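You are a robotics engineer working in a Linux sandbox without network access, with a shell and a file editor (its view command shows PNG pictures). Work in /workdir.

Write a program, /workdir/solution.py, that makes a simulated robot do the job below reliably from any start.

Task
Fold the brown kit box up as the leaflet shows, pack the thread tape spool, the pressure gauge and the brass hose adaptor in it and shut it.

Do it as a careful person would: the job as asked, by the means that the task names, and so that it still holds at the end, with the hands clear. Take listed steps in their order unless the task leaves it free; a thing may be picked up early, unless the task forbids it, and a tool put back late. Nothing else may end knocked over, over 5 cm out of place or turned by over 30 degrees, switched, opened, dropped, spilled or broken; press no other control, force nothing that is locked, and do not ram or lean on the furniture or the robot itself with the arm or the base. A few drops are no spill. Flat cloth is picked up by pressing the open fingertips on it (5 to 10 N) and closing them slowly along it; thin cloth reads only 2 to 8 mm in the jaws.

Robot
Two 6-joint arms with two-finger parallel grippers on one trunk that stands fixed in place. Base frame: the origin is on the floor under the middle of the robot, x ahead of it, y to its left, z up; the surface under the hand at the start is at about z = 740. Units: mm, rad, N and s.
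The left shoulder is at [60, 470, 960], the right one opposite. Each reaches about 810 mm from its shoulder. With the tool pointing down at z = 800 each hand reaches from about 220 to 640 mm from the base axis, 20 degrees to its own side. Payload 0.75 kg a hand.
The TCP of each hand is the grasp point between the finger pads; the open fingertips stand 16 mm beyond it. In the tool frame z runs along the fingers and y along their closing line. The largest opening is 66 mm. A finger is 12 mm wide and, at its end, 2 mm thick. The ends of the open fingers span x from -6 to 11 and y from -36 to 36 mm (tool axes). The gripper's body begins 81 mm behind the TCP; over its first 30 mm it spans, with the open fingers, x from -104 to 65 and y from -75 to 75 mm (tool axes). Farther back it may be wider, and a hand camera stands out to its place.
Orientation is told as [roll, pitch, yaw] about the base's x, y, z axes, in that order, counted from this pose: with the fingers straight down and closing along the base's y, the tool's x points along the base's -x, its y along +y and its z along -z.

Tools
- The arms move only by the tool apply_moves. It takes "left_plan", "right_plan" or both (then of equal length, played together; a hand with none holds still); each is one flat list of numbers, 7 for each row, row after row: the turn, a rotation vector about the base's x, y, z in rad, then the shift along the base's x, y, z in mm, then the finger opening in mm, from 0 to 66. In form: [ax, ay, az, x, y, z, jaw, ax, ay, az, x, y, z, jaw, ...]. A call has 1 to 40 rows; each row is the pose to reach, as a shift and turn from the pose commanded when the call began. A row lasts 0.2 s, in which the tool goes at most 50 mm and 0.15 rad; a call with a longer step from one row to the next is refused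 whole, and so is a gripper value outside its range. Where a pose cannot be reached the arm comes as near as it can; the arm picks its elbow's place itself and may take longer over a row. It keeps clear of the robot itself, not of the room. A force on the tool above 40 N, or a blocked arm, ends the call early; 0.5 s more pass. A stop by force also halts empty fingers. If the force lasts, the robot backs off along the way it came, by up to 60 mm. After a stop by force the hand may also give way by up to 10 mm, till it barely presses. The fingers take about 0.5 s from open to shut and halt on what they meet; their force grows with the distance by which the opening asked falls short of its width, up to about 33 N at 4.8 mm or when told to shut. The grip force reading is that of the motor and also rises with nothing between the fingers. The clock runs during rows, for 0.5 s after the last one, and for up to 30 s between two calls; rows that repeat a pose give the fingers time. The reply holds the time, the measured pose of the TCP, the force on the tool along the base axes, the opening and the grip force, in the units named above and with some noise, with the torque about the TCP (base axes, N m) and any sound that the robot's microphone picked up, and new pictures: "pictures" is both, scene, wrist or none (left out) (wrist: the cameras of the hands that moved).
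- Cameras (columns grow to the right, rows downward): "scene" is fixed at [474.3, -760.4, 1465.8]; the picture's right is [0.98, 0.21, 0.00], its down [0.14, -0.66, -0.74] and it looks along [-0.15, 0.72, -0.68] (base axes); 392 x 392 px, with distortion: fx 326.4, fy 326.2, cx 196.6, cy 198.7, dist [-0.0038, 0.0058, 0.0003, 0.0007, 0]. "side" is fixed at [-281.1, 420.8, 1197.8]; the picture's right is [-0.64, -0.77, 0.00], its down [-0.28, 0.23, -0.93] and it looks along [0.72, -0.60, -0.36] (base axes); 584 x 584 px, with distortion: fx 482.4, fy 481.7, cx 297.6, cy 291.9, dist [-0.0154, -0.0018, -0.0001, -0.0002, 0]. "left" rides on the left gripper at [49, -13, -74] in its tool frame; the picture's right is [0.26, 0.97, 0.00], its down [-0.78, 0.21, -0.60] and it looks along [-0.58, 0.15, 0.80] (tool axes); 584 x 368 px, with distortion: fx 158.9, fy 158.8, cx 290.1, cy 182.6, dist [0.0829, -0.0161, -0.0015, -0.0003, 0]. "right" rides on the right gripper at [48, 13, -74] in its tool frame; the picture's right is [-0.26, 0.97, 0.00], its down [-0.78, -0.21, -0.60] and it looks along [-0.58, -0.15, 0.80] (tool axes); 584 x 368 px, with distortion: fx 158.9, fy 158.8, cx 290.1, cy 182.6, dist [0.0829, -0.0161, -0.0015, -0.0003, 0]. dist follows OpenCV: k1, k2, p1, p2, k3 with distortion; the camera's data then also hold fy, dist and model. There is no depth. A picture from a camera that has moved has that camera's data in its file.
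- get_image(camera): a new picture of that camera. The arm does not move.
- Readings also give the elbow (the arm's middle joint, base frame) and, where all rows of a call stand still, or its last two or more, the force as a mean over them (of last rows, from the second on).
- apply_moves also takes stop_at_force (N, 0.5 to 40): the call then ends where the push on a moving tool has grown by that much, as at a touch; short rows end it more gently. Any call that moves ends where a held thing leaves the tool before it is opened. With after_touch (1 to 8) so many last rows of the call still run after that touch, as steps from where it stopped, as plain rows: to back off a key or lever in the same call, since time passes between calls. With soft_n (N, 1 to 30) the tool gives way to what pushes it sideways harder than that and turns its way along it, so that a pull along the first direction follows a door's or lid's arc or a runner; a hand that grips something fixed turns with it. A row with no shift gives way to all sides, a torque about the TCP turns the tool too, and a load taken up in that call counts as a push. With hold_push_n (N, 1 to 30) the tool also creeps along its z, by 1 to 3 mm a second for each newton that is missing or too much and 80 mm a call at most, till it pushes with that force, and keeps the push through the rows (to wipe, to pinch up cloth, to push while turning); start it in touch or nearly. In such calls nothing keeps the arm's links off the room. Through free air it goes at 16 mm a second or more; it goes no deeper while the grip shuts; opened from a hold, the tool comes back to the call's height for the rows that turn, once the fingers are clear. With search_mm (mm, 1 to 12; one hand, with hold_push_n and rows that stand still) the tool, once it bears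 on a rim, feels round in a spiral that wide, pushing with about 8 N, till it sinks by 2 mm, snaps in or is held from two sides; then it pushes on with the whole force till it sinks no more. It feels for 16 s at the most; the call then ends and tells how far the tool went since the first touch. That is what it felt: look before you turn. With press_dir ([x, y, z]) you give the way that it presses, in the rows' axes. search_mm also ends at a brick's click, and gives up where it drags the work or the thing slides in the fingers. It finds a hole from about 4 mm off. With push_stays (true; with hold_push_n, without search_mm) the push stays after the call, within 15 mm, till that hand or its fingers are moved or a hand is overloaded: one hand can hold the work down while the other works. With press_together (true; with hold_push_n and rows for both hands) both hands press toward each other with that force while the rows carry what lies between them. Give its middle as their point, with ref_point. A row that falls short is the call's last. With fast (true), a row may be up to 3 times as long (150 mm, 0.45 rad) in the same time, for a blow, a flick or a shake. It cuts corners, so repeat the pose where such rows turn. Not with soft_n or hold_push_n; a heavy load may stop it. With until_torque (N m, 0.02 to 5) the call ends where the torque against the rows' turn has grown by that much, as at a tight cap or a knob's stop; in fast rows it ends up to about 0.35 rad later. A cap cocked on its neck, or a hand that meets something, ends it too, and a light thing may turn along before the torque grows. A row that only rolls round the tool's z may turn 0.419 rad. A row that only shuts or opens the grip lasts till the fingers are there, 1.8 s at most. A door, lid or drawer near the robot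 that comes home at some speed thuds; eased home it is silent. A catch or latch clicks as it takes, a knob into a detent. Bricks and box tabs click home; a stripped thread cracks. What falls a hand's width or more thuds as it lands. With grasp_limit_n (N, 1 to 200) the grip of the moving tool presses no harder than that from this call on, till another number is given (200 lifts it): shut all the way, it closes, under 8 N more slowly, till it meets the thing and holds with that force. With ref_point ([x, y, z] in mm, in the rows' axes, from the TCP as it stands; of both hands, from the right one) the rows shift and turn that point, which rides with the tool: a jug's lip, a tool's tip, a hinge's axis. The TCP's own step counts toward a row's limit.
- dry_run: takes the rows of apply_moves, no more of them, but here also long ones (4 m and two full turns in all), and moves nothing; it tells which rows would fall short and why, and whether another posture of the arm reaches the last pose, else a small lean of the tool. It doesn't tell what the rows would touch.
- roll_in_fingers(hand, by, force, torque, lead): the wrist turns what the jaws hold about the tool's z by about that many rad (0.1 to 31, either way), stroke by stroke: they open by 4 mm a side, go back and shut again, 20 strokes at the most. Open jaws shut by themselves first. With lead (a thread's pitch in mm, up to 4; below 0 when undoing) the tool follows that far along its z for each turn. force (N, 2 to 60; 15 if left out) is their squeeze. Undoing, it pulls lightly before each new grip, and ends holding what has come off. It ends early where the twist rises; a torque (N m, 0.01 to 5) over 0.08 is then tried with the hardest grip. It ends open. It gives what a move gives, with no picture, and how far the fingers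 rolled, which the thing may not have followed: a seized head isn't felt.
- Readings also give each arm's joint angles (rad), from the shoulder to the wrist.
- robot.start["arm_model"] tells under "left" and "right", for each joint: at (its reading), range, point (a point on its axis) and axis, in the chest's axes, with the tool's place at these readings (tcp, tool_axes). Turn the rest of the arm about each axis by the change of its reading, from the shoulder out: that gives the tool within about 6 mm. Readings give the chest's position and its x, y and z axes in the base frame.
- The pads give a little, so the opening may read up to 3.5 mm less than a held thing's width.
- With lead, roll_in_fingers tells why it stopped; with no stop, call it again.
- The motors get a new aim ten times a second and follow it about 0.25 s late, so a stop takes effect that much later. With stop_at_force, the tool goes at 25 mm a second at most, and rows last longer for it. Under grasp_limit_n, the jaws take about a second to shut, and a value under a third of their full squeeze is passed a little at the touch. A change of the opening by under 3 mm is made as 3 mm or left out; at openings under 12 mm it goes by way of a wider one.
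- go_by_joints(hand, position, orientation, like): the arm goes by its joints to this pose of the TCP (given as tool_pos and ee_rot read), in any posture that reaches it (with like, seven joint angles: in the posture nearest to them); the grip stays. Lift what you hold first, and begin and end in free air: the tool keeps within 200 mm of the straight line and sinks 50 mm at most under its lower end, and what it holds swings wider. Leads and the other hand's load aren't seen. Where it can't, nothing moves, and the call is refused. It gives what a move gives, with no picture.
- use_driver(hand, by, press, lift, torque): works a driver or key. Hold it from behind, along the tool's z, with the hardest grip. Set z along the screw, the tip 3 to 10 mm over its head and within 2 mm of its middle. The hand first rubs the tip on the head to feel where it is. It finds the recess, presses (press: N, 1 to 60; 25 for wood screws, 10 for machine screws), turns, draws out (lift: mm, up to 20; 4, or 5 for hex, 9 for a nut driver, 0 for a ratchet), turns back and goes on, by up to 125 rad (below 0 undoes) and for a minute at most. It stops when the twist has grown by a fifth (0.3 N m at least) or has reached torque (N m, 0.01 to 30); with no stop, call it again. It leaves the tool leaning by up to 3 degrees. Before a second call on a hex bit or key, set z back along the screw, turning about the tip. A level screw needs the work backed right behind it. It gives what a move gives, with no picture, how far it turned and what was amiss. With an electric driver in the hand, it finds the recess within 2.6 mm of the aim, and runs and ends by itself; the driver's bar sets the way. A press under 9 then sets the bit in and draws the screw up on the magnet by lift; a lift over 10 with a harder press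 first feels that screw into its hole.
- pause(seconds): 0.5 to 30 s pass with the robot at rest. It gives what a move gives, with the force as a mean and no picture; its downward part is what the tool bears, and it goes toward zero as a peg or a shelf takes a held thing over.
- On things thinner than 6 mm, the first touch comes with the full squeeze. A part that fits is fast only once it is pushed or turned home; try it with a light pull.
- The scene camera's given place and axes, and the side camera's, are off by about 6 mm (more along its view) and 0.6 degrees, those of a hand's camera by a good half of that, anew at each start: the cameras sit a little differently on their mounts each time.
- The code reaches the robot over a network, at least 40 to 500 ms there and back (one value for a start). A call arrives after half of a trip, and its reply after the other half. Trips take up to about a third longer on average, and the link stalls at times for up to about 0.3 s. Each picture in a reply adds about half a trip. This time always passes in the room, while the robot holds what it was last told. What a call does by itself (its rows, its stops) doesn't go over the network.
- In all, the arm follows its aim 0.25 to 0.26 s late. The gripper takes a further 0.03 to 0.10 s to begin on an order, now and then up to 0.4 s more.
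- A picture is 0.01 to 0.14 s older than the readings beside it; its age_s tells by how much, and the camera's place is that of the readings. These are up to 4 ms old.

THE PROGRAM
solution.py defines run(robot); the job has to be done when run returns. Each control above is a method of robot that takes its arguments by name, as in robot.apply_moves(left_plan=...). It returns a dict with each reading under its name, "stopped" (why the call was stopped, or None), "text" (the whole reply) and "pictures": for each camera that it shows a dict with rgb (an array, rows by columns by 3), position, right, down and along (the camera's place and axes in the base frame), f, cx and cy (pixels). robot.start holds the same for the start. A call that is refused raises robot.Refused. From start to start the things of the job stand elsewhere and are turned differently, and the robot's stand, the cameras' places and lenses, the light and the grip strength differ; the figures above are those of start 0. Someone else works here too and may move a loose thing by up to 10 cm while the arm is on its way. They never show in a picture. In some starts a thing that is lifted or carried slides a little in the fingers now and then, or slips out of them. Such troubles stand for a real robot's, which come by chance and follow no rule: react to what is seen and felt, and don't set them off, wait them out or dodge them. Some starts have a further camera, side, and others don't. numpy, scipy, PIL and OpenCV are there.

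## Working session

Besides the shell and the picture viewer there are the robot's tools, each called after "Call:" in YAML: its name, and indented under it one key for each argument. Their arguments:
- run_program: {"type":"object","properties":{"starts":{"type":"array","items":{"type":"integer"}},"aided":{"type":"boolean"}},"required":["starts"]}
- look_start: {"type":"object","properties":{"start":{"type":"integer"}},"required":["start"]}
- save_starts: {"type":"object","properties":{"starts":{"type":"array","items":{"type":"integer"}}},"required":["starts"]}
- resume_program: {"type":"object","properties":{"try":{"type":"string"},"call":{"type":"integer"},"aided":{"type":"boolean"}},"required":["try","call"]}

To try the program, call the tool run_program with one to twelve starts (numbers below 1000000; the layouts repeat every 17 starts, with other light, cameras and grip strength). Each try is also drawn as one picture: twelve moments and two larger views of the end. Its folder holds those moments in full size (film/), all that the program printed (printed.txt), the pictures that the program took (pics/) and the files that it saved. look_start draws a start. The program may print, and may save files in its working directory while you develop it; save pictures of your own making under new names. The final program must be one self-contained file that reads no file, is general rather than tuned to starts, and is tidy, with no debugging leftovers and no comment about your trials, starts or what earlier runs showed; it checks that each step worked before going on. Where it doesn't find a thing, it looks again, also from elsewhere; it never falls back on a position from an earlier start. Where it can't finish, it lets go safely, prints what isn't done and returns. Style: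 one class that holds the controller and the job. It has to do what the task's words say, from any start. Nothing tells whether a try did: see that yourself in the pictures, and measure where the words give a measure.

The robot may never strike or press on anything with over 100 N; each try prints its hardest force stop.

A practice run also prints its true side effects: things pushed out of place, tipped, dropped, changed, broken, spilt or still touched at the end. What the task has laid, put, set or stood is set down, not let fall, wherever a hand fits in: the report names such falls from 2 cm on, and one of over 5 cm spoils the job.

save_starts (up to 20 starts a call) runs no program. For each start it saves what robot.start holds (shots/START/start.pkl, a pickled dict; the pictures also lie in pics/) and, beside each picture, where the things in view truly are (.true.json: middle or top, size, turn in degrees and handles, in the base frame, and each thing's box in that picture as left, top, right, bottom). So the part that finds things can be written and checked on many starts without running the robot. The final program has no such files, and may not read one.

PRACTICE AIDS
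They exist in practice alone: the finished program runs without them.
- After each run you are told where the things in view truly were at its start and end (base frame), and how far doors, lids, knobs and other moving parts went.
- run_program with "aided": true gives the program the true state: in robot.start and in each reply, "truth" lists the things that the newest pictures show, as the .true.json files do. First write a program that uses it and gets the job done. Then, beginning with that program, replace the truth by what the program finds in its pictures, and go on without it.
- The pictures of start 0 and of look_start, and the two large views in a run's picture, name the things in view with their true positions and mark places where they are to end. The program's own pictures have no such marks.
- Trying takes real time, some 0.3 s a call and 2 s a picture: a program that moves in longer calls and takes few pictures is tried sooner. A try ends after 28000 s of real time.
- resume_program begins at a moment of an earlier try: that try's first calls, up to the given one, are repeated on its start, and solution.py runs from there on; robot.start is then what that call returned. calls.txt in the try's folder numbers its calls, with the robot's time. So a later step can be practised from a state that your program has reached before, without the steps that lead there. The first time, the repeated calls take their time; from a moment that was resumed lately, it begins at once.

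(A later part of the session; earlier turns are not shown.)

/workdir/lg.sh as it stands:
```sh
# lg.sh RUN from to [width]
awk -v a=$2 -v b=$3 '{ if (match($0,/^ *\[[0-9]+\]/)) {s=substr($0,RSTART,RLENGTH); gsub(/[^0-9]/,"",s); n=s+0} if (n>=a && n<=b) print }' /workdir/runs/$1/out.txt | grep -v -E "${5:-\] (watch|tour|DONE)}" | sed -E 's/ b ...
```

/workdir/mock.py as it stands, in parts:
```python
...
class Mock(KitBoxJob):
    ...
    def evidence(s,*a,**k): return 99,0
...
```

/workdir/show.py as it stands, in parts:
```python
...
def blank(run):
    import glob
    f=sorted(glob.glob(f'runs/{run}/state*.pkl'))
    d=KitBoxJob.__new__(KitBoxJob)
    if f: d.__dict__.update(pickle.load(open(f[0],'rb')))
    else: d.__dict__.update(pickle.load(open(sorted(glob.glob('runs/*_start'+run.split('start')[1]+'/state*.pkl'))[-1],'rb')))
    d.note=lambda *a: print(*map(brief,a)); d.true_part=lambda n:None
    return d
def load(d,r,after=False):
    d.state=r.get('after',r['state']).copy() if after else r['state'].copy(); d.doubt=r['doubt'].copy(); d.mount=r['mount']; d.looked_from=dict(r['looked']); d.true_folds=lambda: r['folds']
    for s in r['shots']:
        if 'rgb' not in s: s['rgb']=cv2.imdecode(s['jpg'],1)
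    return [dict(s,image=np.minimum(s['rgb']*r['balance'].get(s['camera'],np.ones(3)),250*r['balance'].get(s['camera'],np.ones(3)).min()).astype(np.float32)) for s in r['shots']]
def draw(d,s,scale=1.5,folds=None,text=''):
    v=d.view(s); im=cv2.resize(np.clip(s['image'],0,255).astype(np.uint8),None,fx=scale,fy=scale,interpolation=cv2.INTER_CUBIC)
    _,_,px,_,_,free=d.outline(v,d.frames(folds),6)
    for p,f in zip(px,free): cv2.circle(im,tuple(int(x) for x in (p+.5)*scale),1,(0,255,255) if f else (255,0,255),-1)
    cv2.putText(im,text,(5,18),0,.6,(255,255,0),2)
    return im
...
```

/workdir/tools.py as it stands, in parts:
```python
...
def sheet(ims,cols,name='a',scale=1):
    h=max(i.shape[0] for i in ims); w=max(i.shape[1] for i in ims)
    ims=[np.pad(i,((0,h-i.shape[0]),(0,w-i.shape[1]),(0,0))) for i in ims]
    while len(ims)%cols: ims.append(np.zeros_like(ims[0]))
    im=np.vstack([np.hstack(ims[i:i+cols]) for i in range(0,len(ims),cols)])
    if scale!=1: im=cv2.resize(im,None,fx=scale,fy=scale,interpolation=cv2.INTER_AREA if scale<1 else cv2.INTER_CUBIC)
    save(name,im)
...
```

```bash
cd /workdir; sed -n 400,730p part_job.py
```

```text
        if not np.isfinite(cost):
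            raise RuntimeError(f'there is no place for the {name}')
        self.pick(name, yaws, leans, [hand])
        self.stuck.remove(name)
        held = self.pose(hand, self.aim[hand])
        pose = self.plan_aside(name, hand, held, zone, taker)[1] or held
        self.note('aside', name, hand, cost, self.parts[name], pose[1])
        self.carry(name, hand, *pose)
        self.set_down(name, hand, *pose)

    def clear(self, zone):
        for _ in range(7):
            crowd = self.in_the_way(zone)
            if not crowd:
                return
            self.set_aside(max(crowd, key=lambda name: np.linalg.norm(self.parts[name][:2] - (430, 100))), zone)
        self.stuck.update(crowd)
        raise RuntimeError('the parts are in the way')

    def fetch(self, name):
        """Bring in a part that no hand can take from straight above, while the flat blank leaves room for that."""
        if self.choose_hand(self.takes(name, np.arange(12) * np.pi / 6), self.scenery(PARTS))[1] is None:
            self.set_aside(name, balls_at(self.footprint(self.place()), 70))
        return True

    def berth(self, name):
        return self.in_room(BERTHS[name][0])

    def lies_well(self, name):
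        """Whether a part is in the box, clear of the other parts and of where they, the wings and the flap are to go."""
        points = (self.part_balls(name)[:, :3] - self.box()[1]) @ self.box()[0]
        gaps = [np.hypot(*(self.parts[name] - (self.parts[other] if other in self.packed else self.berth(other)))[:2])
                - PARTS[other][0] - PARTS[name][0] + 3 + 3 * (other in self.packed) for other in PARTS if other != name]
        self.note('lies', name, abs(points[:, :2] - (0, 5)).max(0), gaps)
        return bool((abs(points[:, :2] - (0, 5)) < (63, 47)).all()) and min(gaps) > 0

    def takes(self, name, yaws):
        return self.for_fingers(self.grasps(name, np.nan_to_num(self.parts[name]), yaws), self.scenery([name]))

    def choose_packer(self):
        """Rank the hands by how well they get at the parts and into the box, and bring the box to the first."""
        tips = np.array([np.r_[self.berth(name)[:2], TABLE + 7] for name in PARTS])
        ways = track(self.box()[0] @ about(2, np.arange(4) * np.pi / 2) @ DOWN, tips, 60, 0)
        costs = {hand: self.station(ways, None, [hand], 1)[0]
                 + sum(min(self.choose(hand, self.takes(name, np.arange(12) * np.pi / 6), self.scenery(PARTS))[0], 4) for name in PARTS)
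                 for hand in HANDS}
        self.packers = sorted(HANDS, key=costs.get)
        self.note('packers', costs)
        self.team_up(ways, None, self.packers[:1], 1.5)

    def bring_together(self, name, hand, flips, yaws):
        """Get the box and a part to where a hand reaches both; gives the best of the two ways round, or None."""
        if not np.isfinite(self.station(self.grasps(name, self.berth(name), flips), None, [hand], 4)[0]):
            return None
        self.team_up(self.grasps(name, self.berth(name), flips), None, [hand], 4)
        last = np.full(3, np.inf)
        for tries_left in (3, 2, 1, 0):
            costs = np.array([self.choose(hand, self.takes(name, own), self.scenery(PARTS))[0] for own in yaws])
            cost, index = self.choose(hand, self.grasps(name, self.berth(name), flips)._replace(dislike=costs), self.scenery(PARTS))
            futile = not tries_left or np.hypot(*(self.parts[name] - last)[:2]) < 20
            if cost < 8 or futile or index is not None and self.in_box(self.parts[name]):
                return index
            last = self.parts[name]
            self.set_aside(name, balls_at(self.footprint(self.place()), 20), hand)

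    def pack(self, name):
        """Put a part at its berth in the box; gives whether it lies well."""
        def pose():
            berths = self.grasps(name, self.berth(name), flips)
            return berths.axes[index, 0], berths.tips[index, 0]

        flips = BERTHS[name][1] - BERTHS[name][0][2] + np.array([0, np.pi])
        yaws = flips[:, None] if name == 'gauge' else [np.radians(range(0, 360, 15))] * 2
        if not self.packers:
            self.choose_packer()
        if np.isnan(self.parts[name][2]):
            self.spot_part(name, [self.look_at(self.part_balls(name)[:, :3], [])], self.parts[name], (100, 100))
        for hand in self.packers:
            index = self.bring_together(name, hand, flips, yaws)
            if index is not None:
                break
        else:
            raise RuntimeError(f'the {name} is out of reach')
        self.watch_box([self.look_at(self.footprint(self.place())[:20], [], hands=[hand])])
        self.pick(name, yaws[index], (0,), [hand])
        for _ in range(3):
            if self.refit_box([self.carry(name, hand, *pose())]):
                break
        self.watch_box([self.set_down(name, hand, *pose())])
        if self.lies_well(name):
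            self.packed[name] = self.in_frame(self.parts[name])
        return name in self.packed

    def check_contents(self):
        """Look into the box once more and pack again what is not in it; gives whether everything was."""
        shot = self.look_at(np.array([self.at(*corner) for corner in grid((-80, 80), (-65, 65), (0, 50))]), [])
        self.watch_box([shot])
        for name in PARTS:
            if not self.spot_part(name, [shot], self.parts[name], (20, 20)):
                self.seek_part(name)
            if not (abs(self.in_frame(self.parts[name])[:2] - (0, 5)) + PARTS[name][0] < (74, 56)).all():
                self.packed.pop(name, None)
        missing = [name for name in PARTS if name not in self.packed]
        for name in missing:
            self.pack(name)
        return not missing

    # ---- folding --------------------------------------------------------------------------

    def arc(self, name, point, angles):
        return [self.spot(name, point, {name: a}) for a in angles]

    @staticmethod
    def pad_end(axes, way, jaw=PUSH_JAW):
        """From the middle of the open fingertips to the lower corner of the pad that lies toward a way."""
        corners = (FINGER_END[[0, 3]] + Y * jaw / 2 * np.sign(axes[:, 1] @ way)) @ axes.T
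        return corners[corners[:, 2].argmin()]

    def pad_stances(self, way, leans, jaw=PUSH_JAW):
        """Ways to push against a direction with one pad of the open jaws: axes, the pad's end, dislike."""
        toward = np.degrees(np.arctan2(-way[1], -way[0]))
        options = [(lean, aside, roll) for lean in leans for aside in range(-36, 37, 9) for roll in (90, 270)]
        axes = np.array([leaning(toward, lean) @ DOWN @ turn(way * np.radians(aside)) @ leaning(0, 0, toward + roll)
                         for lean, aside, roll in options])
        return (axes, np.array([self.pad_end(a, way, jaw) for a in axes]),
                np.array([(lean / 30) ** 2 + (aside / 30) ** 2 for lean, aside, _ in options]))

    def steer(self, point, way):
        """What to add to each newton of a push so that it points toward the holding hand."""
        aside, reach = np.cross(Z, way), self.pose(self.holder)[1] - point
        return aside * np.clip(reach @ aside / max(-reach @ way, 1), -.27, .27)

    def lift(self, hand, name, edge, hinge, end, pushes, states):
        """Put the pad on the table beside a flat panel, push at its edge and raise it by friction about a hinge.

        The pushes are those along the panel, at first and at last, and across it. That the pad has a hold shows
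        in the jaws being forced open a little. Afterwards, see which of some states the creases spring back to.
        """
        def holds():
            return self.reading[hand + '_opening'] > idle + .25 + pushes[1] / 50

        (start, way, _), idle = self.spot(name, edge, {hinge: 0}), self.reading[hand + '_opening']
        aside, outside = self.steer(start, way), start + way * 7 - Z * HALF - end
        self.move(hand, [(None, outside + 7 * Z)])
        J = self.jacobian(hand, self.aim[hand])[:3]
        pushes = np.minimum(pushes, 68 / np.linalg.norm(J @ (way @ J / STIFF)))
        self.move(hand, [(None, outside, None, -5 * Z), (None, outside - way * 7),
                         (None, None, None, pushes[0] * (aside - way) - 3.5 * Z)], 4, free=False, rest=2)
        self.probe(hand, 'at edge')
        if holds():
            stops, radius = [], (start - self.frames()[hinge][2]) @ way
            angles = np.degrees(np.cumsum(np.minimum(1.2 + np.arange(40) * .2, 4.4)) / radius)
            for angle in angles[angles < LIFT_ANGLE]:
                point, out, face = self.spot(name, edge, {hinge: angle})
                stops.append((None, point - face * HALF - out * min(4, angle / 7) - end, None,
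                              np.interp(angle / LIFT_ANGLE, (.2, .8), pushes[:2]) * (aside - out) + face * pushes[2] * min(1, angle / 10)))
            self.move(hand, stops, 4.5, free=False)
            self.probe(hand, 'lifted')
        self.assume(states[len(states) // 3 * holds()], 3)
        self.move(hand, [(None, self.pose(hand, self.aim[hand])[1] + way * 10 + 6 * Z, None, np.zeros(3)),
                         (None, outside + way * 28 + 45 * Z)], 10, pictures='wrist')
        self.loosen(3, .02)
        shot = self.shot(hand, self.reading)
        self.likeliest(shot, states, np.zeros(len(states)))
        self.fit([shot], (4, 2.5, 2))
        self.note('rests', hinge, self.folds()[hinge], self.true_folds().get(hinge))
        self.probe(hand, 'rest', False)

    def give_up_posture(self, hand):
        """Where a pad has slipped off again and again, the arm is to stand otherwise at the next try."""
        self.futile[hand].append(self.aim[hand])
        self.let_go(self.holder)
        return False

    def heel(self, name, angle):
        """The turn by which the hand leans back as it presses a panel over."""
        return turn(self.frames()[name][3] * -np.radians(np.clip((angle - 85) * .35, 0, 24)))

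    def push_stops(self, name, edge, axes, end, first, last, crease, pry):
        """With the pad under a panel's raised edge, swing the panel from one angle to another."""
        angles = np.linspace(first, last, int((last - first) / 11) + 2)
        aside, stops = self.steer(*self.spot(name, edge, {name: 0})[:2]), []
        for angle, (point, out, face) in zip(angles, self.arc(name, edge, angles)):
            under = axes[:, 2] if axes[:, 2] @ face < 0 else -out
            tip = point - face * HALF + under * np.clip((point[2] - TABLE - 4) * .8, 0, 13)
            strut, heel = np.interp(angle, (20, 80), (7, 0)), self.heel(name, angle)
            push = crease * (1 + angle / 300) + np.interp(angle, (last - 14, last + 1), (0, pry))
            stops.append((heel @ axes, tip - heel @ end, None, (aside - out) * strut + face * push))
        return [stops[0][:2]] + stops

    def pushing(self, name):
        """The ways to raise a flat panel and press it over."""
        fold = OVERFOLDS[name]
        start, way, _ = self.spot(name, fold.edge, {name: 0})
        inset = np.array(fold.further) - np.array(PANELS[name][2]) * 13
        tips = [start + way * 10, start + way * 35 + 45 * Z] + [p for p, _, _ in self.arc(name, inset, (20, 90, 120, fold.most))]
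        heels = np.array([self.heel(name, a) for a in (0, 0, 20, 90, 120, fold.most)])
        axes, ends, dislike = self.pad_stances(way, (7, 13))
        return track(heels @ axes[:, None], tips - apply(heels, ends[:, None]), PUSH_JAW, dislike)._replace(push=-LIFT_PUSHES[0] * way)

    def overfold(self, name):
        """Raise a flat panel by its edge and press it so far over that it springs back to where it is to stand."""
        fold = OVERFOLDS[name]
        hand, _, axes = self.hold_for(self.pushing(name), fold.spots, 22)
        start, way, _ = self.spot(name, fold.edge, {name: 0})
        end = self.pad_end(axes, way)
        self.approach(hand, axes, start + way * 14 + Z * (self.spot(name, fold.edge)[0][2] - TABLE + 30) - end, PUSH_JAW)
        ears = [ear for ear in HINGES if PANELS[ear][0] == name]
        if self.folds()[name] > 3:
            self.measure([self.shot(hand, self.reading)], name, np.arange(0, 89, 4.0), ears)
        for push in LIFT_PUSHES:
            if self.folds()[name] < 12:
                self.lift(hand, name, fold.edge, name, end, (push, 9, fold.crease), [{name: angle} for angle in range(0, 56, 4)])
        if self.folds()[name] <= 9:
            return self.give_up_posture(hand)
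        self.press_over(hand, name, axes, end)
        for ear in ears:
            self.expect(ear, -30, 10)
        return self.stands(name)

    def press_over(self, hand, name, axes, end):
        """Get the pad under a raised panel, press it over until the finger's place tells that it is far enough, and leave."""
        fold, way = OVERFOLDS[name], self.spot(name, (0, 0), {name: 0})[1]
        harder = self.count(name)
        goal, first = fold.most + 3 * harder, min(self.folds()[name], 60) * .8
        stops = self.push_stops(name, fold.further, axes, end, first, goal - 22 * (not fold.dwell), fold.crease, fold.pry * (1 + harder / 8))
        self.move(hand, [(None, stops[0][1] + way * 15)], 10)
        self.expect(name, fold.rest, 6)
        self.move(hand, stops, 7, free=False, rest=2)
        self.probe(hand, 'pressed')
        if (self.pose(hand)[1] - stops[-1][1])[2] < -10:
            raise RuntimeError(f'the {name} was not under the finger')
        (hinge, axis), pad = self.frames()[name][2:], stops[-1][0] @ axes.T @ end
        for _ in range(4):
            if fold.dwell:
                self.wait(1.5)
            reach = self.pose(hand)[1] + pad - hinge
            missing = goal - np.degrees(np.arctan2(reach[2], reach @ way))
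            self.note('angle', goal - missing)
            if missing < 3:
                break
            swing = turn(axis * np.radians(min(missing, 14)) * (not fold.pry))
            self.move(hand, [(None, hinge + swing @ (self.pose(hand, self.aim[hand])[1] + pad - hinge) - pad, None,
                              swing @ self.load[hand] + .3 * fold.pry * unit(self.load[hand]))], 4, free=False, rest=2)
        if fold.dwell:
            self.wait(fold.dwell)
        self.probe(hand, 'dwelt')
        stops, back = [], np.linspace(fold.most - 20, fold.most * .45, 4)
        for angle, (point, _, face) in zip(back, self.arc(name, np.array(fold.further) - np.array(PANELS[name][2]) * 13, back)):
            heel = self.heel(name, angle)
            stops.append((heel @ axes, point - face * 6 - heel @ end, None, np.zeros(3)))
        self.move(hand, stops + [(None, stops[-1][1] + 40 * Z)], 12)

    def ear_poses(self, name, angles):
        """How the tool may pinch an ear from above as that turns through some angles: axes, fingertips, dislike."""
        side, sign = PANELS[name][0], int(name[-1] + '1')
        options = [(lean, flip) for lean in (-16, -8, 0, 8, 16) for flip in (1, -1)]
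        grasps = np.array([about(2, np.radians(lean)) @ np.c_[Y * flip * -sign, Z * flip, -sign * X] for lean, flip in options])
        folds = [{name: a, side: 88} for a in angles]
        return (np.array([self.frames(f)[name][0] for f in folds]) @ grasps[:, None],
                np.array([self.spot(name, (sign * 118.5, PANELS[name][2][1] * 101.3), f)[0] for f in folds]),
                np.array([(lean / 20) ** 2 for lean, _ in options]))

    def turning(self, name):
        axes, tips, dislike = self.ear_poses(name, np.r_[self.folds()[name], np.linspace(self.folds()[name], 148, 6)])
        return track(axes, tips + np.eye(7)[0, :, None] * Z * 45, 20, dislike)

    def fold_ear(self, name):
        """Pinch an ear and turn it about its crease, far enough that it stays across the box."""
        hand, index, axes = self.hold_for(self.turning(name), EAR_SPOTS, 12)
        self.approach(hand, axes, self.ear_poses(name, [self.folds()[name]])[1][0] + 45 * Z, 40)
        axes, tips, _ = self.ear_poses(name, np.linspace(self.folds()[name], 148, 15))
        self.move(hand, [(axes[index, 0], tips[0])], 12)
        self.move(hand, [(None, None, 12), (None, None, 0), (), ()] + list(zip(axes[index], tips)), 10, free=False, rest=2)
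        self.probe(hand, 'turned')
        self.wait(5)
        axes, tips, _ = self.ear_poses(name, [130, 110, 95, 86])
        self.expect(name, 87, 6)
        self.move(hand, list(zip(axes[index], tips)) + [(None, None, 30), (), (), (None, tips[-1] + 45 * Z)], 12)
        return self.stands(name)

    def tilt(self, angle):
        """The turn by which a tool comes to point further toward the lid."""
        return turn(self.box()[0][:, 0] * np.radians(angle))

    @staticmethod
    def front_chain(total):
        """How the two creases above the upright front wall share a turn."""
        top = min(total * .8, 94)
        return {'front': 90.5, 'top': top, 'inner': total - top}

    def fold_front(self):
        """Raise the front wall, roll the inner wall over the ears and press its tabs home."""
        course = ((10, -167, 3), (10, -192, 48), (38, -186, 10), (38, -66, 88), (30, -47, 42), (20, -47, 29), (0, -56, 12))
        way = -self.box()[0][:, 1]
        axes, _, dislike = self.pad_stances(way, (0,))
        ways = track(np.array([self.tilt(lean) for lean, _, _ in course]) @ axes[:, None],
                     [self.at(0, y, z) for _, y, z in course], 36, dislike)._replace(
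            push=-11 * way, alone=1, stages=[self.front_chain(total) for total in (20, 40, 60, 85, 114)])
        hand, _, steep = self.hold_for(ways, FRONT_SPOTS, 21, 3.5)
        axes, self.heard = self.tilt(-10) @ steep, ''
        if self.folds()['top'] + self.folds()['inner'] < 50:
            end = self.pad_end(steep, -self.box()[0][:, 1])
            self.approach(hand, steep, self.at(0, -184, 55) - end, PUSH_JAW)
            for push in LIFT_PUSHES:
                if not self.front_is_clear():
                    self.lift(hand, 'inner', (0, -171.9), 'front', end, (push - 3, 7, 2), LIFTED_STATES)
            if not self.front_is_clear():
                return self.give_up_posture(hand)
            self.raise_front(hand, axes)
        else:
            self.close_front(hand, axes)
        self.roll_inner(hand, axes)
        self.pinch_front(hand, axes)
        return self.front_is_locked()

    def front_is_locked(self):
        """Whether the tabs have clicked and the front wall is seen to stand; without a click it stands by friction alone."""
        clicked = 'click' in self.heard
        if clicked:
            self.assume(FRONT_STATES[0], 3)
        return self.recognise(FRONT_STATES, 200 if clicked else -400, (-150, 60)) and clicked

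    def front_is_clear(self):
        """Whether the inner wall's edge is so far off the table that a finger gets under it."""
        return self.spot('inner', (0, -171.9))[0][2] > TABLE + 15

    def raise_front(self, hand, axes):
        """With the back of the far finger under the inner wall's edge, swing the front wall up against the ears."""
        tool, slope, across = self.tilt(38) @ axes, self.tilt(38 - 23) @ -Z, self.tilt(38) @ self.box()[0][:, 1]
        stops = [(tool, self.at(0, -195, 40), 0), (None, self.at(0, -188, 12))]
```

```bash
cd /workdir; sed -n 730,1070p part_job.py
```

```text
        stops = [(tool, self.at(0, -195, 40), 0), (None, self.at(0, -188, 12))]
        for i, angle in enumerate(np.linspace(self.folds()['front'], 88, 12)):
            point, out, face = self.spot('inner', (0, -171.9), {'front': angle, 'top': self.folds()['top'] + 7 * bool(i), 'inner': 5 * bool(i)})
            jaw = np.interp(angle, (50, 88), (0, 56))
            tip = point - face * HALF + (slope if slope @ face < 0 else -out) * np.clip(point[2] - TABLE - 7, 0, 19)
            stops.append((None, tip - across * (2 + jaw / 2), jaw, (face * 2.6 - out * np.interp(angle, (35, 75), (4, 0))) * bool(i)))
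        self.move(hand, stops[:2], 14)
        self.move(hand, stops[2:], 7, free=False, rest=0)
        self.expect('front', 88, 3)
        self.probe(hand, 'front up')

    def close_front(self, hand, axes):
        """Push a front wall whose inner wall is already bent up against the ears with the near finger."""
        tool = self.tilt(38) @ axes
        end, stops = self.pad_end(tool, -self.box()[0][:, 1], 66), []
        self.approach(hand, tool, self.at(0, -140, 85) - end, 66)
        for angle in np.linspace(min(self.folds()['front'], 80) - 12, 91, 7):
            point, _, face = self.spot('front', (0, -102), {'front': angle})
            stops.append((None, point - face * HALF - end, None, face * np.interp(angle, (45, 90), (0, 6.5)) * bool(stops)))
        self.move(hand, stops, 7, free=False, rest=0)
        self.expect('front', 90, 3)
        self.probe(hand, 'front up')

    def roll_inner(self, hand, axes):
        """Bend the inner wall over the ears with the far finger while the near one comes to back the front wall."""
        back, first, stops = self.box()[0][:, 1], min(self.folds()['top'] + self.folds()['inner'] + 12, 102), []
        for total in np.linspace(first, 114, int((114 - first) / 12) + 2):
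            chain, lean = self.front_chain(total), self.tilt(np.interp(total, (45, 90, 114), (38, 29, 20)))
            tool, across = lean @ axes, lean @ back
            tip = self.behind('inner', (0, np.interp(total, (45, 90), (-154, -158))), chain,
                              self.finger_skin(tool, 0, [np.sign(tool[:, 1] @ back)]))
            backed = max(first > 50, np.interp(total, (50, 105), (0, 1)))
            jaw = min(56, (tip - self.at(0, -68, 0)) @ back / (across @ back) + 28 * (1 - backed))
            push = [np.interp(total, (10, 50, 90, 114), row) for row in ((5, 7.5, 7.5, 7), (-1, 0, 1.5, 1.5), (0, 0, 2 * backed, 3))]
            _, out, face = self.spot('inner', (0, 0), chain)
            stops.append((tool, tip - across * jaw / 2, jaw, push @ np.array([face, out, back])))
        self.assume({'front': 50, 'top': 48, 'inner': 20}, 6)
        self.move(hand, stops + [(None, None, None, back - 6 * Z)], 4, free=False)
        self.probe(hand, 'rolled')
        if self.shortfall(hand)[2] > 6:
            self.mishaps[self.holder].append(self.aim[self.holder])
            raise RuntimeError('the inner wall is blocked')

    def pinch_front(self, hand, axes):
        """Squeeze the inner wall against the front wall and stroke it down so that its tabs click.

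        While its crease is still fresh the tabs stall on the base; each squeeze bends the crease further for the next.
        """
        def astride(lean, jaw, push):
            return self.tilt(lean) @ axes, self.at(0, -68, 21) + self.tilt(lean) @ back * max(jaw, 8) / 2, jaw, -push * Z

        back, holder = self.box()[0][:, 1], self.holder
        self.let_go(holder)
        self.move(holder, [(None, self.pose(holder)[1] + 60 * back + 25 * Z)])
        self.probe(hand, 'alone')
        self.move(hand, [astride(13, 40, 5), astride(6, 34, 4)], 3, free=False, rest=0)
        self.probe(hand, 'straight')
        self.expect('inner', 48, 8)
        self.move(hand, [astride(0, 24, 3), astride(0, 0, 2)], 3, free=False)
        self.wait(2)
        self.probe(hand, 'pinched')
        opening = self.reading[hand + '_opening']
        hopeful = (self.count('front') > 1 or opening < 14) and opening > 5
        for push in (13, 23):
            if hopeful and self.reading[hand + '_opening'] > 9.5:
                self.move(hand, [(None, self.pose(hand)[1], None, -push * Z)], free=False, rest=8)
                self.probe(hand, 'eased')
        for limit in (16, 11, 7):
            if hopeful and 'click' not in self.heard:
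                self.move(hand, [(None, self.pose(hand)[1] - 3 * Z, None, -24 * Z)], free=False, rest=5, grasp_limit_n=limit)
                self.probe(hand, 'pushed')
        self.move(hand, [(None, self.pose(hand)[1], 24, np.zeros(3)), (), ()], free=False, grasp_limit_n=200)
        self.move(hand, [(None, self.pose(hand)[1] - 6 * back, 66), (), (), (None, self.at(0, -72, 110))], 12)
        self.loosen(5, .04)

    # ---- the lid --------------------------------------------------------------------------

    def cradle(self, axes, back, lid, jaw):
        """Where the fingertips go to have one on the lid and the other behind the back wall."""
        point, out, face = self.spot('lid', (0, 162.7), {'back': back, 'lid': lid})
        return point - face * (HALF + .5) - axes[:, 1] * np.sign(axes[:, 1] @ out) * (jaw / 2 + 1)

    def lid_stances(self, toward, lean):
        """Ways to lean the tool along the box's y, with the jaws closing in that plane: axes, dislike."""
        options = [(aside, roll) for aside in range(-24, 25, 8) for roll in (0, 180)]
        return (self.box()[0] @ np.array([leaning(toward, lean, roll) @ about(1, np.radians(aside)) for aside, roll in options]),
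                np.array([(aside / 18) ** 2 for aside, _ in options]))

    @staticmethod
    def lid_chain(total):
        """How the creases of back wall and lid share a turn."""
        lid = max(total - 90, min(total * .28, 12))
        return {'back': total - lid, 'lid': lid}

    def flap_poses(self, axes, totals):
        """The tool's axes and fingertips as they pinch the flap while the lid is turned up by some angles."""
        return [(self.tilt(total) @ axes, self.spot('flap', (0, 265), self.lid_chain(total))[0]) for total in totals]

    def raise_lid(self):
        """Pinch the flap and turn the lid up by it, so far that it springs back to stand clear of the table."""
        first, last = self.folds()['back'] + self.folds()['lid'], 60 + 6 * self.count('lid')
        axes, dislike = self.lid_stances(-90, 90 - self.folds()['flap'])
        tools, tips = zip(*self.flap_poses(axes, (first, first, 30, last)))
        tips = np.array(tips) + np.eye(4)[0, :, None] * 50 * self.spot('flap', (0, 0))[1]
        hand, _, axes = self.hold_for(track(np.stack(tools, 1), tips, 28, dislike), BASE_SPOTS, 14)
        tip = self.flap_poses(axes, [first])[0][1]
        self.approach(hand, axes, tip - 50 * axes[:, 2], 28)
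        poses = self.flap_poses(self.tilt(-first) @ axes, np.r_[np.linspace(first, last, 15), np.linspace(last, last * .42, 5)])
        self.move(hand, poses[:1], 10)
        self.move(hand, [(None, None, 12), (None, None, 0), (), ()], free=False)
        self.probe(hand, 'pinched')
        self.expect('back', 22, 5)
        self.move(hand, poses[:15], 12, free=False, rest=5)
        self.probe(hand, 'lifted')
        tool, tip = poses[-1]
        self.move(hand, poses[15:] + [(None, None, 40), (), (), (None, tip - 45 * tool[:, 2])], 12)
        return self.lid_is_raised()

    def lid_is_raised(self):
        self.expect('lid', 1, 3)
        return self.inspect('back', np.arange(0, 49, 3.0), LID, unit(self.box()[0] @ [0, -.5, -1])) > 15

    def shut_lid(self):
        """Swing the back wall and the lid up, tuck the flap in behind the inner wall and press the lid home."""
        (rear, dislike), (fore, _) = self.lid_stances(-90, 42), self.lid_stances(90, 50)
        rear = track(rear, [self.at(0, y, z) for y, z in ((280, 30), (90, 150), (48, 55), (46, 32))], 30, dislike)
        fore = track(fore, [self.at(0, y, z) for y, z in ((-66, 53), (-108, 125), (-27, 59))], 8, dislike)
        hand, rear, fore, index, other = self.team_up(rear._replace(takes=LID), fore)
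        front, axes = OTHER[hand], rear.axes[index, 0]
        self.approach(front, fore.axes[other, 0], self.at(0, -84, 85), 8)
        self.move(front, [(None, self.at(0, -68, 62))])
        self.holder = front
        self.move(front, [(None, self.at(0, -65.5, 51)), (None, None, None, -14 * Z)], 4, free=False)
        self.bring_lid(hand, axes)
        self.holder = None
        self.move(front, [(None, self.at(0, -68, 55), None, np.zeros(3)), (None, self.at(0, -105, 65), 0)], 12, rest=0)
        self.tuck_flap(hand, front, axes)
        return self.lid_is_shut()

    def lid_is_shut(self):
        """Whether the lid is seen to lie flat on the box."""
        for hand in HANDS:
            self.park(hand)
        flap = min(self.folds()['flap'], 58)
        return self.recognise([{'back': back, 'lid': lid, 'flap': 85 if lid > 80 else flap} for back, lid in LID_STATES], 100, (-70, 130))

    def bring_lid(self, hand, axes):
        """Get behind the raised lid and push it on until the open fingers cradle it half shut."""
        first, stops = int(np.clip(self.folds()['back'] + self.folds()['lid'] - 8, 9, 100)), []
        for total in (*range(first, 105, 10), 110):
            face = self.spot('lid', (0, 228), self.lid_chain(total))[2]
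            y = np.interp(total, (10, 40, 80, 110), (234, 224, 215, 175))
            stops.append((axes, self.behind('lid', (0, y), self.lid_chain(total), self.finger_skin(axes)), None,
                          face * 280 / (y - 117.7 + 51 * (total < 95))))
        away = self.box()[0] @ [0, 1, .1]
        self.approach(hand, axes, stops[0][1] + 55 * away, 0)
        self.assume({'back': max(50, self.folds()['back']), 'lid': max(12, self.folds()['lid'])}, 6)
        self.move(hand, [(None, stops[0][1])] + stops, 12, free=False)
        self.probe(hand, 'up')
        self.move(hand, [(axes, self.cradle(axes, 90, lid, jaw), jaw, self.spot('lid', (0, 0), {'back': 90, 'lid': lid})[2] * force)
                         for lid, jaw, force in ((28, 20, 5), (38, 45, 6), (48, 57, 6), (58, 57, 6))]
                  + [(None, None, None, -6 * Z)], 10, free=False)
        self.probe(hand, 'cradle')
        if self.shortfall(hand)[2] > 6:
            raise RuntimeError('the lid is blocked')
        self.assume({'back': 90, 'lid': 59, 'flap': self.folds()['flap']}, 3)

    def tuck_flap(self, hand, front, axes):
        """With one hand on the lid, bend the flap in with the other and lower both until it is behind the inner wall."""
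        def on_flap(back, lid, flap, off):
            point, _, face = self.spot('flap', (0, 267.6), {'back': back, 'lid': lid, 'flap': flap})
            return point - face * (HALF + 1 + off), face

        self.move(front, [(None, self.at(0, -110, 125))], 12, pictures='wrist')
        self.loosen(2, .01)
        shots = [self.shot(front, self.reading)]
        self.fit(shots)
        self.probe(front, 'over flap', False)
        way, tool = self.box()[0][:, 1], self.pose(front, self.aim[front])[0]
        start = [self.folds()[name] for name in ('back', 'lid', 'flap')]
        self.move(front, [(None, on_flap(*start, 14)[0])], 12)
        rows = {hand: [], front: []}
        course = np.array([(*start, 0, 5), (88, 61, 80, 4, 5), (88, 65, 108, 9, 5), (88, 78, 104, 9, 8)])
        for back, lid, flap, push, press in np.concatenate([np.linspace(a, b, 7)[1:] for a, b in zip(course, course[1:])]):
            tip, face = on_flap(back, lid, flap, 0)
            rows[front].append((self.joints_for(front, tool, tip), 0, face * push))
            rows[hand].append((self.joints_for(hand, axes, self.cradle(axes, back, lid, 57)), 57, -press * Z - .6 * push * (face @ way) * way))
        self.play(rows, free=False, rest=2)
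        self.probe(front, 'in')
        tip = self.pose(front)[1]
        self.play({front: self.rows_along(front, [(None, tip - way * 5, None, np.zeros(3)), (None, tip - way * 50 + Z * 12)], 5),
                   hand: [(self.aim[hand], 57, -8 * Z)]}, free=False)
        self.probe(front, 'out')
        self.move(hand, [(axes, self.cradle(axes, 89, 84, 57), 57, -11 * Z)], 4, free=False, pictures='wrist')
        self.probe(hand, '84')
        self.move(front, [(None, self.at(0, -80, 90)), (None, self.at(0, -45, 85))], 12)
        self.move(front, [(None, self.at(0, -42, 66), None, -2 * Z), (None, self.at(0, -42, 53), None, -4 * Z)], 3, free=False, rest=2)
        self.probe(front, 'home')
        self.move(hand, [(None, None, None, np.zeros(3)), (None, self.at(0, 75, 110)), (None, self.at(0, 135, 140))], 10, free=False)
        self.move(front, [(None, None, None, np.zeros(3)), (None, self.at(0, -60, 115))], 10)
        self.assume({'back': 88, 'lid': 94}, 3)
        self.loosen(6, .04)

    # ---- the job --------------------------------------------------------------------------

    def survey(self):
        """Find the leaflet, the blank, the table's edges and the parts, and calibrate the arms on the blank."""
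        self.calibrate_mounts()
        shots = [self.shot(camera, self.robot.start) for camera in self.fixed]
        self.find_leaflet(shots)
        for hand in HANDS:
            self.park(hand)
        shots += [self.shot(camera) for camera in self.fixed]
        place, agreement = self.find_box(shots, [420, 100, 0], (180, 340, np.pi), (20, 20, np.pi / 24))
        for spot in ((400, 150), (400, -150)):
            if agreement < .4:
                shots.append(self.look_at(placed(ring(150, 0), (*spot, 0)), [], (380, 450)))
                place, agreement = self.find_box(shots, [420, 100, 0], (180, 340, np.pi), (20, 20, np.pi / 24))
        if agreement < .4:
            raise RuntimeError('the blank is not to be seen')
        self.calibrate(shots, place)
        self.find_leaflet(shots)
        known = []
        for hand in HANDS:
            for _ in range(3):
                shots.append(self.look_at(self.footprint(self.place()), known, (230, 330, 450), hands=[hand]))
            self.park(hand)
        end_for_end = np.r_[self.at(0, PANELS['flap'][3][1][1] + PANELS['inner'][3][0][1], 0)[:2], place[2] + np.pi]
        if self.calibrate(shots, min((place, end_for_end), key=lambda guess: self.calibrate(shots, guess))) > .4:
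            raise RuntimeError('the blank is not clearly to be seen')
        self.find_table(shots)
        for name in PARTS:
            if not self.spot_part(name, shots, least=1.1):
                self.seek_part(name)

    def withdraw(self):
        """Set down what is being carried, let go of the card, back both hands off and park them."""
        carrier, self.carrier, self.holder = self.carrier, None, None
        self.play({hand: self.rows_along(hand, [(*self.pose(hand), None, np.zeros(3))], 10) for hand in HANDS}, free=False)
        if carrier and self.reading[carrier + '_opening'] > 15:
            tip = self.pose(carrier)[1]
            for height in np.arange(tip[2] - 8, TABLE + 4, -8):
                self.move(carrier, [(None, np.r_[tip[:2], height])], free=False)
                if self.pose(carrier)[1][2] > height + 7:
                    break
        for hand in HANDS:
            axes, tip = self.pose(hand)
            if tip[2] < TABLE + 120:
                back = tip - axes[:, 2] * 35
                self.move(hand, [(axes, tip + 2 * Z, min(66, self.reading[hand + '_opening'] + 14)), (), (), (None, (tip + back) / 2, 66),
                                 (), (None, back), (None, back + 55 * Z + 20 * unit(tip - self.pose(OTHER[hand])[1]))],
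                          10, grasp_limit_n=200)
        for hand in HANDS:
            self.park(hand)

    def recover(self):
        """Get the hands clear and find the box and the parts again."""
        self.withdraw()
        if not self.done:
            return
        shots = [self.shot(camera) for camera in self.fixed]
        place, agreement = self.find_box(shots, self.place(), (130, 130, .65), (14, 14, .08))
        if agreement < .5 * len(shots):
            place, agreement = max((place, agreement), self.find_box(shots, [420, 50, 0], (200, 400, np.pi), (20, 20, np.pi / 24)),
                                   key=lambda found: found[1])
        if agreement > .3:
            self.believe(place)
            self.fit(shots)
        self.watch_box([self.look_at(self.footprint(self.place()), [], (290, 380))])
        for name in PARTS:
            if name not in self.packed:
                self.seek_part(name)

    def repeat(self, what, step, check, *details):
        """Do a step until it has worked; after any trouble set things straight and check how far it got."""
        if what in self.done: return  # dev
        trouble = False
        for _ in range(12):
            try:
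                if trouble:
                    self.recover()
                if trouble and check and check(*details) or step(*details):
                    self.done.append(what)
                    self.futile = {hand: [] for hand in HANDS}
                    self.note('DONE', what)
                    self.keep(what)
                    return
                trouble = False
                self.note('AGAIN', what)
            except (RuntimeError, self.robot.Refused) as error:
                print(f'While trying to {what}: {error}.')
                trouble = True
        raise RuntimeError(f'could not {what}')

    def in_turn(self, names, ways, spots, step):
        """Fold some panels, each time the one that is easiest to get at, and see that the first ones have stayed so."""
        left = list(names)
        left = [name for name in left if f'fold the {name}' not in self.done]  # dev
        name = names[-1]  # dev
        while left:
            name = min(left, key=lambda n: self.plan_team(ways(n), self.holding(spots(n), ways(n)))[0])
            self.repeat(f'fold the {name}', step, self.stands, name)
            left.remove(name)
        for other in names:
            if other != name:
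                self.repeat(f'keep the {other} up', lambda n: self.stands(n) or step(n), None, other)

    def work(self):
        self.repeat('find the things', lambda: self.survey() or True, None)
        for name in PARTS:
            self.repeat(f'get at the {name}', self.fetch, None, name)
        self.in_turn(('side-', 'side+'), self.pushing, lambda name: OVERFOLDS[name].spots, self.overfold)
        self.in_turn([name for name in HINGES if 'ear' in name], self.turning, lambda name: EAR_SPOTS, self.fold_ear)
        self.repeat('lock the front wall', self.fold_front, self.front_is_locked)
        self.repeat('fold the flap', self.overfold, self.stands, 'flap')
        self.in_turn(('wing-', 'wing+'), self.pushing, lambda name: OVERFOLDS[name].spots, self.overfold)
        self.repeat('raise the lid', self.raise_lid, self.lid_is_raised)
        for name in PARTS:
            self.repeat(f'pack the {name}', self.pack, None, name)
        self.repeat('check the contents', self.check_contents, None)
        self.repeat('shut the lid', self.shut_lid, self.lid_is_shut)

    def run(self):
        """Do the job, get the hands clear whatever has happened, and tell how it stands."""
        try:
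            self.work()
            print('The box is folded, packed and shut.')
        except RuntimeError as error:
            print(f'The job is not finished: I {error}, nor what comes after that. Done: {", ".join(self.done) or "nothing"}.')
        for _ in range(3):
            try:
                return self.withdraw()
            except (RuntimeError, self.robot.Refused) as error:
                print(f'While getting the hands clear: {error}.')


def run(robot):
    KitBoxJob(robot).run()
```

```bash
cd /workdir; sh lg.sh 068_start48 0 125 220 'XXXX' | head -70; cat show.py; cat devc.py
```

```text
[6] tour (1 0) (465.5 44.7 0.4)
[14] tour (504.5 323) (467.2 43.4 0.4)
[14] tour (205 553) (418.9 147.6 3.6)
[14] tour (504.5 323) (467.2 43.4 0.4)
While trying to find the things: the blank is not clearly to be seen.
[19] tour (1 0) (468.6 41 0.4)
[27] tour (515 303) (469.1 41.6 0.4)
[27] tour (220.5 536) (425.2 146.4 3.6)
[27] tour (515 303) (469.1 41.6 0.4)
While trying to find the things: the blank is not clearly to be seen.
[32] tour (1 0) (468.7 40.3 0.4)
[40] tour (524.5 291.5) (468.8 41.3 0.4)
[40] tour (209.5 503) (419.2 145.9 3.6)
[40] tour (524.5 291.5) (468.8 41.3 0.4)
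While trying to find the things: the blank is not clearly to be seen.
[45] tour (1 0) (469.5 40.5 0.4)
[53] tour (523 292.5) (469.6 41.1 0.4)
[53] tour (215.5 530.5) (424.4 146.7 3.6)
[53] tour (523 292.5) (469.6 41.1 0.4)
While trying to find the things: the blank is not clearly to be seen.
[58] tour (1 0) (469.5 40.5 0.4)
[66] tour (523.5 293.5) (469.1 41.1 0.4)
[66] tour (218 530) (424.3 146.6 3.6)
[66] tour (523.5 293.5) (469.1 41.1 0.4)
While trying to find the things: the blank is not clearly to be seen.
[71] tour (1 0) (468.6 40.4 0.4)
[79] tour (523.5 294) (469.4 41 0.4)
[79] tour (210 505) (420 145.1 3.6)
[79] tour (523.5 294) (469.4 41 0.4)
While trying to find the things: the blank is not clearly to be seen.
[84] tour (1 0) (469.5 40.5 0.4)
[92] tour (517 290.5) (469.1 40.7 0.4)
[92] tour (215.5 527.5) (424.5 146.6 3.6)
[92] tour (517 290.5) (469.1 40.7 0.4)
While trying to find the things: the blank is not clearly to be seen.
[97] tour (1 0) (469.6 40.4 0.4)
[105] tour (520.5 292) (469.3 40.9 0.4)
[105] tour (216 526.5) (425.1 146.4 3.6)
[105] tour (520.5 292) (469.3 40.9 0.4)
While trying to find the things: the blank is not clearly to be seen.
[110] tour (1 0) (469.6 40.4 0.4)
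[118] tour (554 155) (469.2 40.5 0.4)
[118] tour (238 453.5) (425.2 146.7 3.6)
[118] tour (554 155) (469.2 40.5 0.4)
[118] part adaptor (410.7 -232.9 0) 5.5 10 (413 -236 -3.7)
[118] part spool (484.9 -281.8 0) 5.1 10 (488 -285 0.1)
[118] part gauge (316 -221.6 -0.4) 4.2 10 (323 -227 -0.5)
[118] DONE find the things
== state 118 find the things t 391.7 cpu 53
[118] DONE get at the adaptor
== state 118 get at the adaptor t 391.7 cpu 53
[118] DONE get at the spool
== state 118 get at the spool t 391.7 cpu 53
[118] DONE get at the gauge
== state 118 get at the gauge t 391.7 cpu 53
[118] team 1.4 right [8 3420]
[119] watch 0 28 (0 0 0)
[121] search 1.8 1.8 (0 0 0)
[124] watch 104.5 4 (-0.9 -2.4 -0)
import sys,pickle
from devc import *
import tools
def blank(run):
    import glob
    f=sorted(glob.glob(f'runs/{run}/state*.pkl'))
    d=KitBoxJob.__new__(KitBoxJob)
    if f: d.__dict__.update(pickle.load(open(f[0],'rb')))
    else: d.__dict__.update(pickle.load(open(sorted(glob.glob('runs/*_start'+run.split('start')[1]+'/state*.pkl'))[-1],'rb')))
    d.note=lambda *a: print(*map(brief,a)); d.true_part=lambda n:None
    return d
def load(d,r,after=False):
    d.state=r.get('after',r['state']).copy() if after else r['state'].copy(); d.doubt=r['doubt'].copy(); d.mount=r['mount']; d.looked_from=dict(r['looked']); d.true_folds=lambda: r['folds']
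    for s in r['shots']:
        if 'rgb' not in s: s['rgb']=cv2.imdecode(s['jpg'],1)
    return [dict(s,image=np.minimum(s['rgb']*r['balance'].get(s['camera'],np.ones(3)),250*r['balance'].get(s['camera'],np.ones(3)).min()).astype(np.float32)) for s in r['shots']]
def draw(d,s,scale=1.5,folds=None,text=''):
    v=d.view(s); im=cv2.resize(np.clip(s['image'],0,255).astype(np.uint8),None,fx=scale,fy=scale,interpolation=cv2.INTER_CUBIC)
    _,_,px,_,_,free=d.outline(v,d.frames(folds),6)
    for p,f in zip(px,free): cv2.circle(im,tuple(int(x) for x in (p+.5)*scale),1,(0,255,255) if f else (255,0,255),-1)
    cv2.putText(im,text,(5,18),0,.6,(255,255,0),2)
    return im
if __name__=='__main__':
    run=sys.argv[1]; recs=pickle.load(open(f'runs/{run}/fits.pkl','rb')); d=blank(run); ims=[]
    for n in eval(sys.argv[2]):
        rs=[r for r in recs if r['n']==n]
        if not rs: print('none',n); continue
        r=rs[-1]; sh=load(d,r,True)
        ims.append(draw(d,sh[0],float(sys.argv[4]) if len(sys.argv)>4 else 1.3,text=f"{n} {r['kind']} {r.get('tag','')}"))
    tools.sheet(ims,int(sys.argv[3]) if len(sys.argv)>3 else 2)
import os
os.environ.setdefault('OMP_NUM_THREADS','1')
import sys, pickle, time, traceback
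from core import *
np.set_printoptions(precision=1,suppress=True,linewidth=220)
TRUE={'front':'front wall','top':'wall top','inner':'inner wall','back':'back wall','lid':'lid','flap':'lid flap'}
for e,w in (('+','right'),('-','left')): TRUE.update({'side'+e:w+' side','front ear'+e:w+' front ear','back ear'+e:w+' back ear','wing'+e:w+' lid wing'})
N={'spool':'thread tape spool','gauge':'pressure gauge','adaptor':'brass hose adaptor'}
def brief(x):
    if isinstance(x,(float,np.floating)): return f'{x:.1f}'
    if isinstance(x,np.ndarray): return '('+' '.join(brief(float(v)) for v in x.ravel())+')'
    if isinstance(x,(tuple,list)): return '['+' '.join(map(brief,x))+']'
    if isinstance(x,dict): return '{'+' '.join(f'{k}:{brief(v)}' for k,v in x.items())+'}'
    return str(x)
def deg(p): return np.r_[p[:2],np.degrees(p[2])]
def packed(x):
    if 'jpg' not in x: x['jpg']=cv2.imencode('.jpg',x['rgb'],[cv2.IMWRITE_JPEG_QUALITY,97,cv2.IMWRITE_JPEG_SAMPLING_FACTOR,cv2.IMWRITE_JPEG_SAMPLING_FACTOR_444])[1]
    return {k:v for k,v in x.items() if k not in('image','rgb')}
class Tap:
    def __init__(s,robot): s.r=robot; s.n=0; s.log=[]; s.true={}; s.fresh=set(); s.start=robot.start; s.Refused=robot.Refused; s.take(robot.start)
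    def take(s,o):
        if o.get('truth'): s.fresh=set()
        for t in o.get('truth') or []: n=t['name'].replace('brown kit box ',''); s.true[n]=t; s.fresh.add(n)
        for l in o.get('text','').split('\n'):
            if s.n and any(w in l for w in ('sound','click','hear','out of reach','thud')): print(f'   [{s.n}] !',l[:200])
        if o.get('stopped'): print(f'   [{s.n}] stopped',o['stopped'],o['left_force'],o['right_force'])
    def __getattr__(s,name):
        def f(**k):
            o=getattr(s.r,name)(**k); s.n+=1; s.take(o); return o
        return f
class Dev(KitBoxJob):
    probing=False; until=None
    def __init__(s,robot,state=None):
        sys.stdout=open('out.txt','w',buffering=1); tap=Tap(robot); s.fits=[]
        if state:
            s.__dict__.update(pickle.load(open(state,'rb'))); tap.n=s.n0; tap.true={**s.true0,**tap.true}; s.robot=tap; s.reading.update(robot.start); s.fits=[]; [s.__dict__.setdefault(k,v) for k,v in dict(tries=Counter(),carrier=None,arm_gap=6,stuck=set(),packers=[]).items()]
        else: super().__init__(tap)
    def keep(s,tag=''):
        d={k:v for k,v in s.__dict__.items() if k not in('robot','fits','until','probing')}; d['reading']={k:v for k,v in s.reading.items() if k not in('pictures','truth')}
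        d['n0']=s.robot.n; d['true0']=s.robot.true; pickle.dump(d,open(f'state{s.robot.n}.pkl','wb')); print('== state',s.robot.n,tag,'t',s.reading['time_s'],'cpu',round(time.process_time()))
        if s.until and s.until(s): raise KeyboardInterrupt
    def note(s,*a): print(f'[{s.robot.n}]',*map(brief,a))
    def true_folds(s): return {k:s.robot.true[n]['now'] for k,n in TRUE.items() if n in s.robot.true}
    def true_part(s,name):
        t=s.robot.true.get(N[name]); return t and np.array([*t['centre'][:2],np.radians(t['yaw']-90)])
    def true_box(s):
        b=s.robot.true.get('brown kit box'); return b and np.array([*b['centre'][:2],np.radians(b['yaw'])])
    def shot(s,camera,reply=None):
        p=super().shot(camera,reply); p['n']=s.robot.n; return p
    def record(s,kind,shots,**k):
        rec=dict(kind=kind,n=s.robot.n,shots=[packed(x) for x in shots],state=s.state.copy(),doubt=s.doubt.copy(),looked=dict(s.looked_from),folds=s.true_folds(),fresh=set(s.robot.fresh),true={k:v for k,v in s.robot.true.items() if 'now' not in v},mount=s.mount,balance=dict(s.balance),**k)
        s.fits.append(rec); return rec
    def fit(s,shots,*a,**k):
        rec=s.record('fit',shots); n=super().fit(shots,*a,**k); rec['after']=s.state.copy(); return n
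    def spot_part(s,name,shots,*a,**k):
        s.record('part',shots,args=(name,*a),edges=s.edges); return super().spot_part(name,shots,*a,**k)
    def measure(s,shots,*a):
        s.record('measure',shots,args=a); return super().measure(shots,*a)
    def probe(s,h,tag,look=True):
        if look and s.probing: s.record('probe',[s.shot(h)],tag=tag)
        B,t=s.box(); tb=s.true_box(); own=s.folds(); tf=s.true_folds(); shown=getattr(s,'shown',{})
        f={k:(v,own[k]) for k,v in tf.items() if abs(v-shown.get(k,0))>2 or (not look and abs(v-own[k])>7)}; s.shown={**shown,**{k:v[0] for k,v in f.items()}}
        s.note(tag,h[0],'tip',(s.pose(h)[1]-t)@B,'miss',(s.pose(h)[1]-s.pose(h,s.aim[h])[1])@B,'F',np.array(s.reading[h+'_force'])@B,'jaw',s.reading[h+'_opening'],'box',deg(s.place()),'' if tb is None else deg(np.r_[(s.place()-tb)[:2],wrap((s.place()-tb)[2])]),f)
    def end(s):
        pickle.dump(s.fits,open('fits.pkl','wb')); sys.stdout.flush()
def session(robot,f=lambda d:d.run(),state=None,cls=Dev,**k):
    d=cls(robot,state); d.__dict__.update(k)
    try: f(d)
    except KeyboardInterrupt: pass
    except Exception: traceback.print_exc(file=sys.stdout)
    finally: d.end()
```

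```bash
cd /workdir; cat > t33.py <<'E'
from show import *
run=sys.argv[1]; recs=pickle.load(open(f'runs/{run}/fits.pkl','rb')); d=blank(run); ims=[]
rs=[r for r in recs if r['n']==int(sys.argv[2]) and r['shots'][0]['camera'] in HANDS][-6:]
for r in rs:
    sh=load(d,r,True); print(sh[0]['camera'],d.evidence(sh), r['balance'])
    ims.append(draw(d,sh[0],1.1,text=sh[0]['camera']))
tools.sheet(ims,2)
E
python3 t33.py 068_start48 27
```

```text
left (np.float32(0.0), np.float32(56.5)) {'left': array([0.7, 0.7, 0.7]), 'right': array([0.8, 0.8, 0.8]), 'scene': array([1., 1., 1.]), 'side': array([1., 1., 1.])}
left (np.float32(0.0), np.float32(102.0)) {'left': array([0.7, 0.7, 0.7]), 'right': array([0.8, 0.8, 0.8]), 'scene': array([1., 1., 1.]), 'side': array([1., 1., 1.])}
left (np.float32(0.0), np.float32(135.0)) {'left': array([0.7, 0.7, 0.7]), 'right': array([0.8, 0.8, 0.8]), 'scene': array([1., 1., 1.]), 'side': array([1., 1., 1.])}
right (np.float32(156.0), np.float32(6.0)) {'left': array([0.7, 0.7, 0.7]), 'right': array([0.8, 0.8, 0.8]), 'scene': array([1., 1., 1.]), 'side': array([1., 1., 1.])}
right (np.float32(149.5), np.float32(3.0)) {'left': array([0.7, 0.7, 0.7]), 'right': array([0.8, 0.8, 0.8]), 'scene': array([1., 1., 1.]), 'side': array([1., 1., 1.])}
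right (np.float32(209.5), np.float32(1.0)) {'left': array([0.7, 0.7, 0.7]), 'right': array([0.8, 0.8, 0.8]), 'scene': array([1., 1., 1.]), 'side': array([1., 1., 1.])}
```

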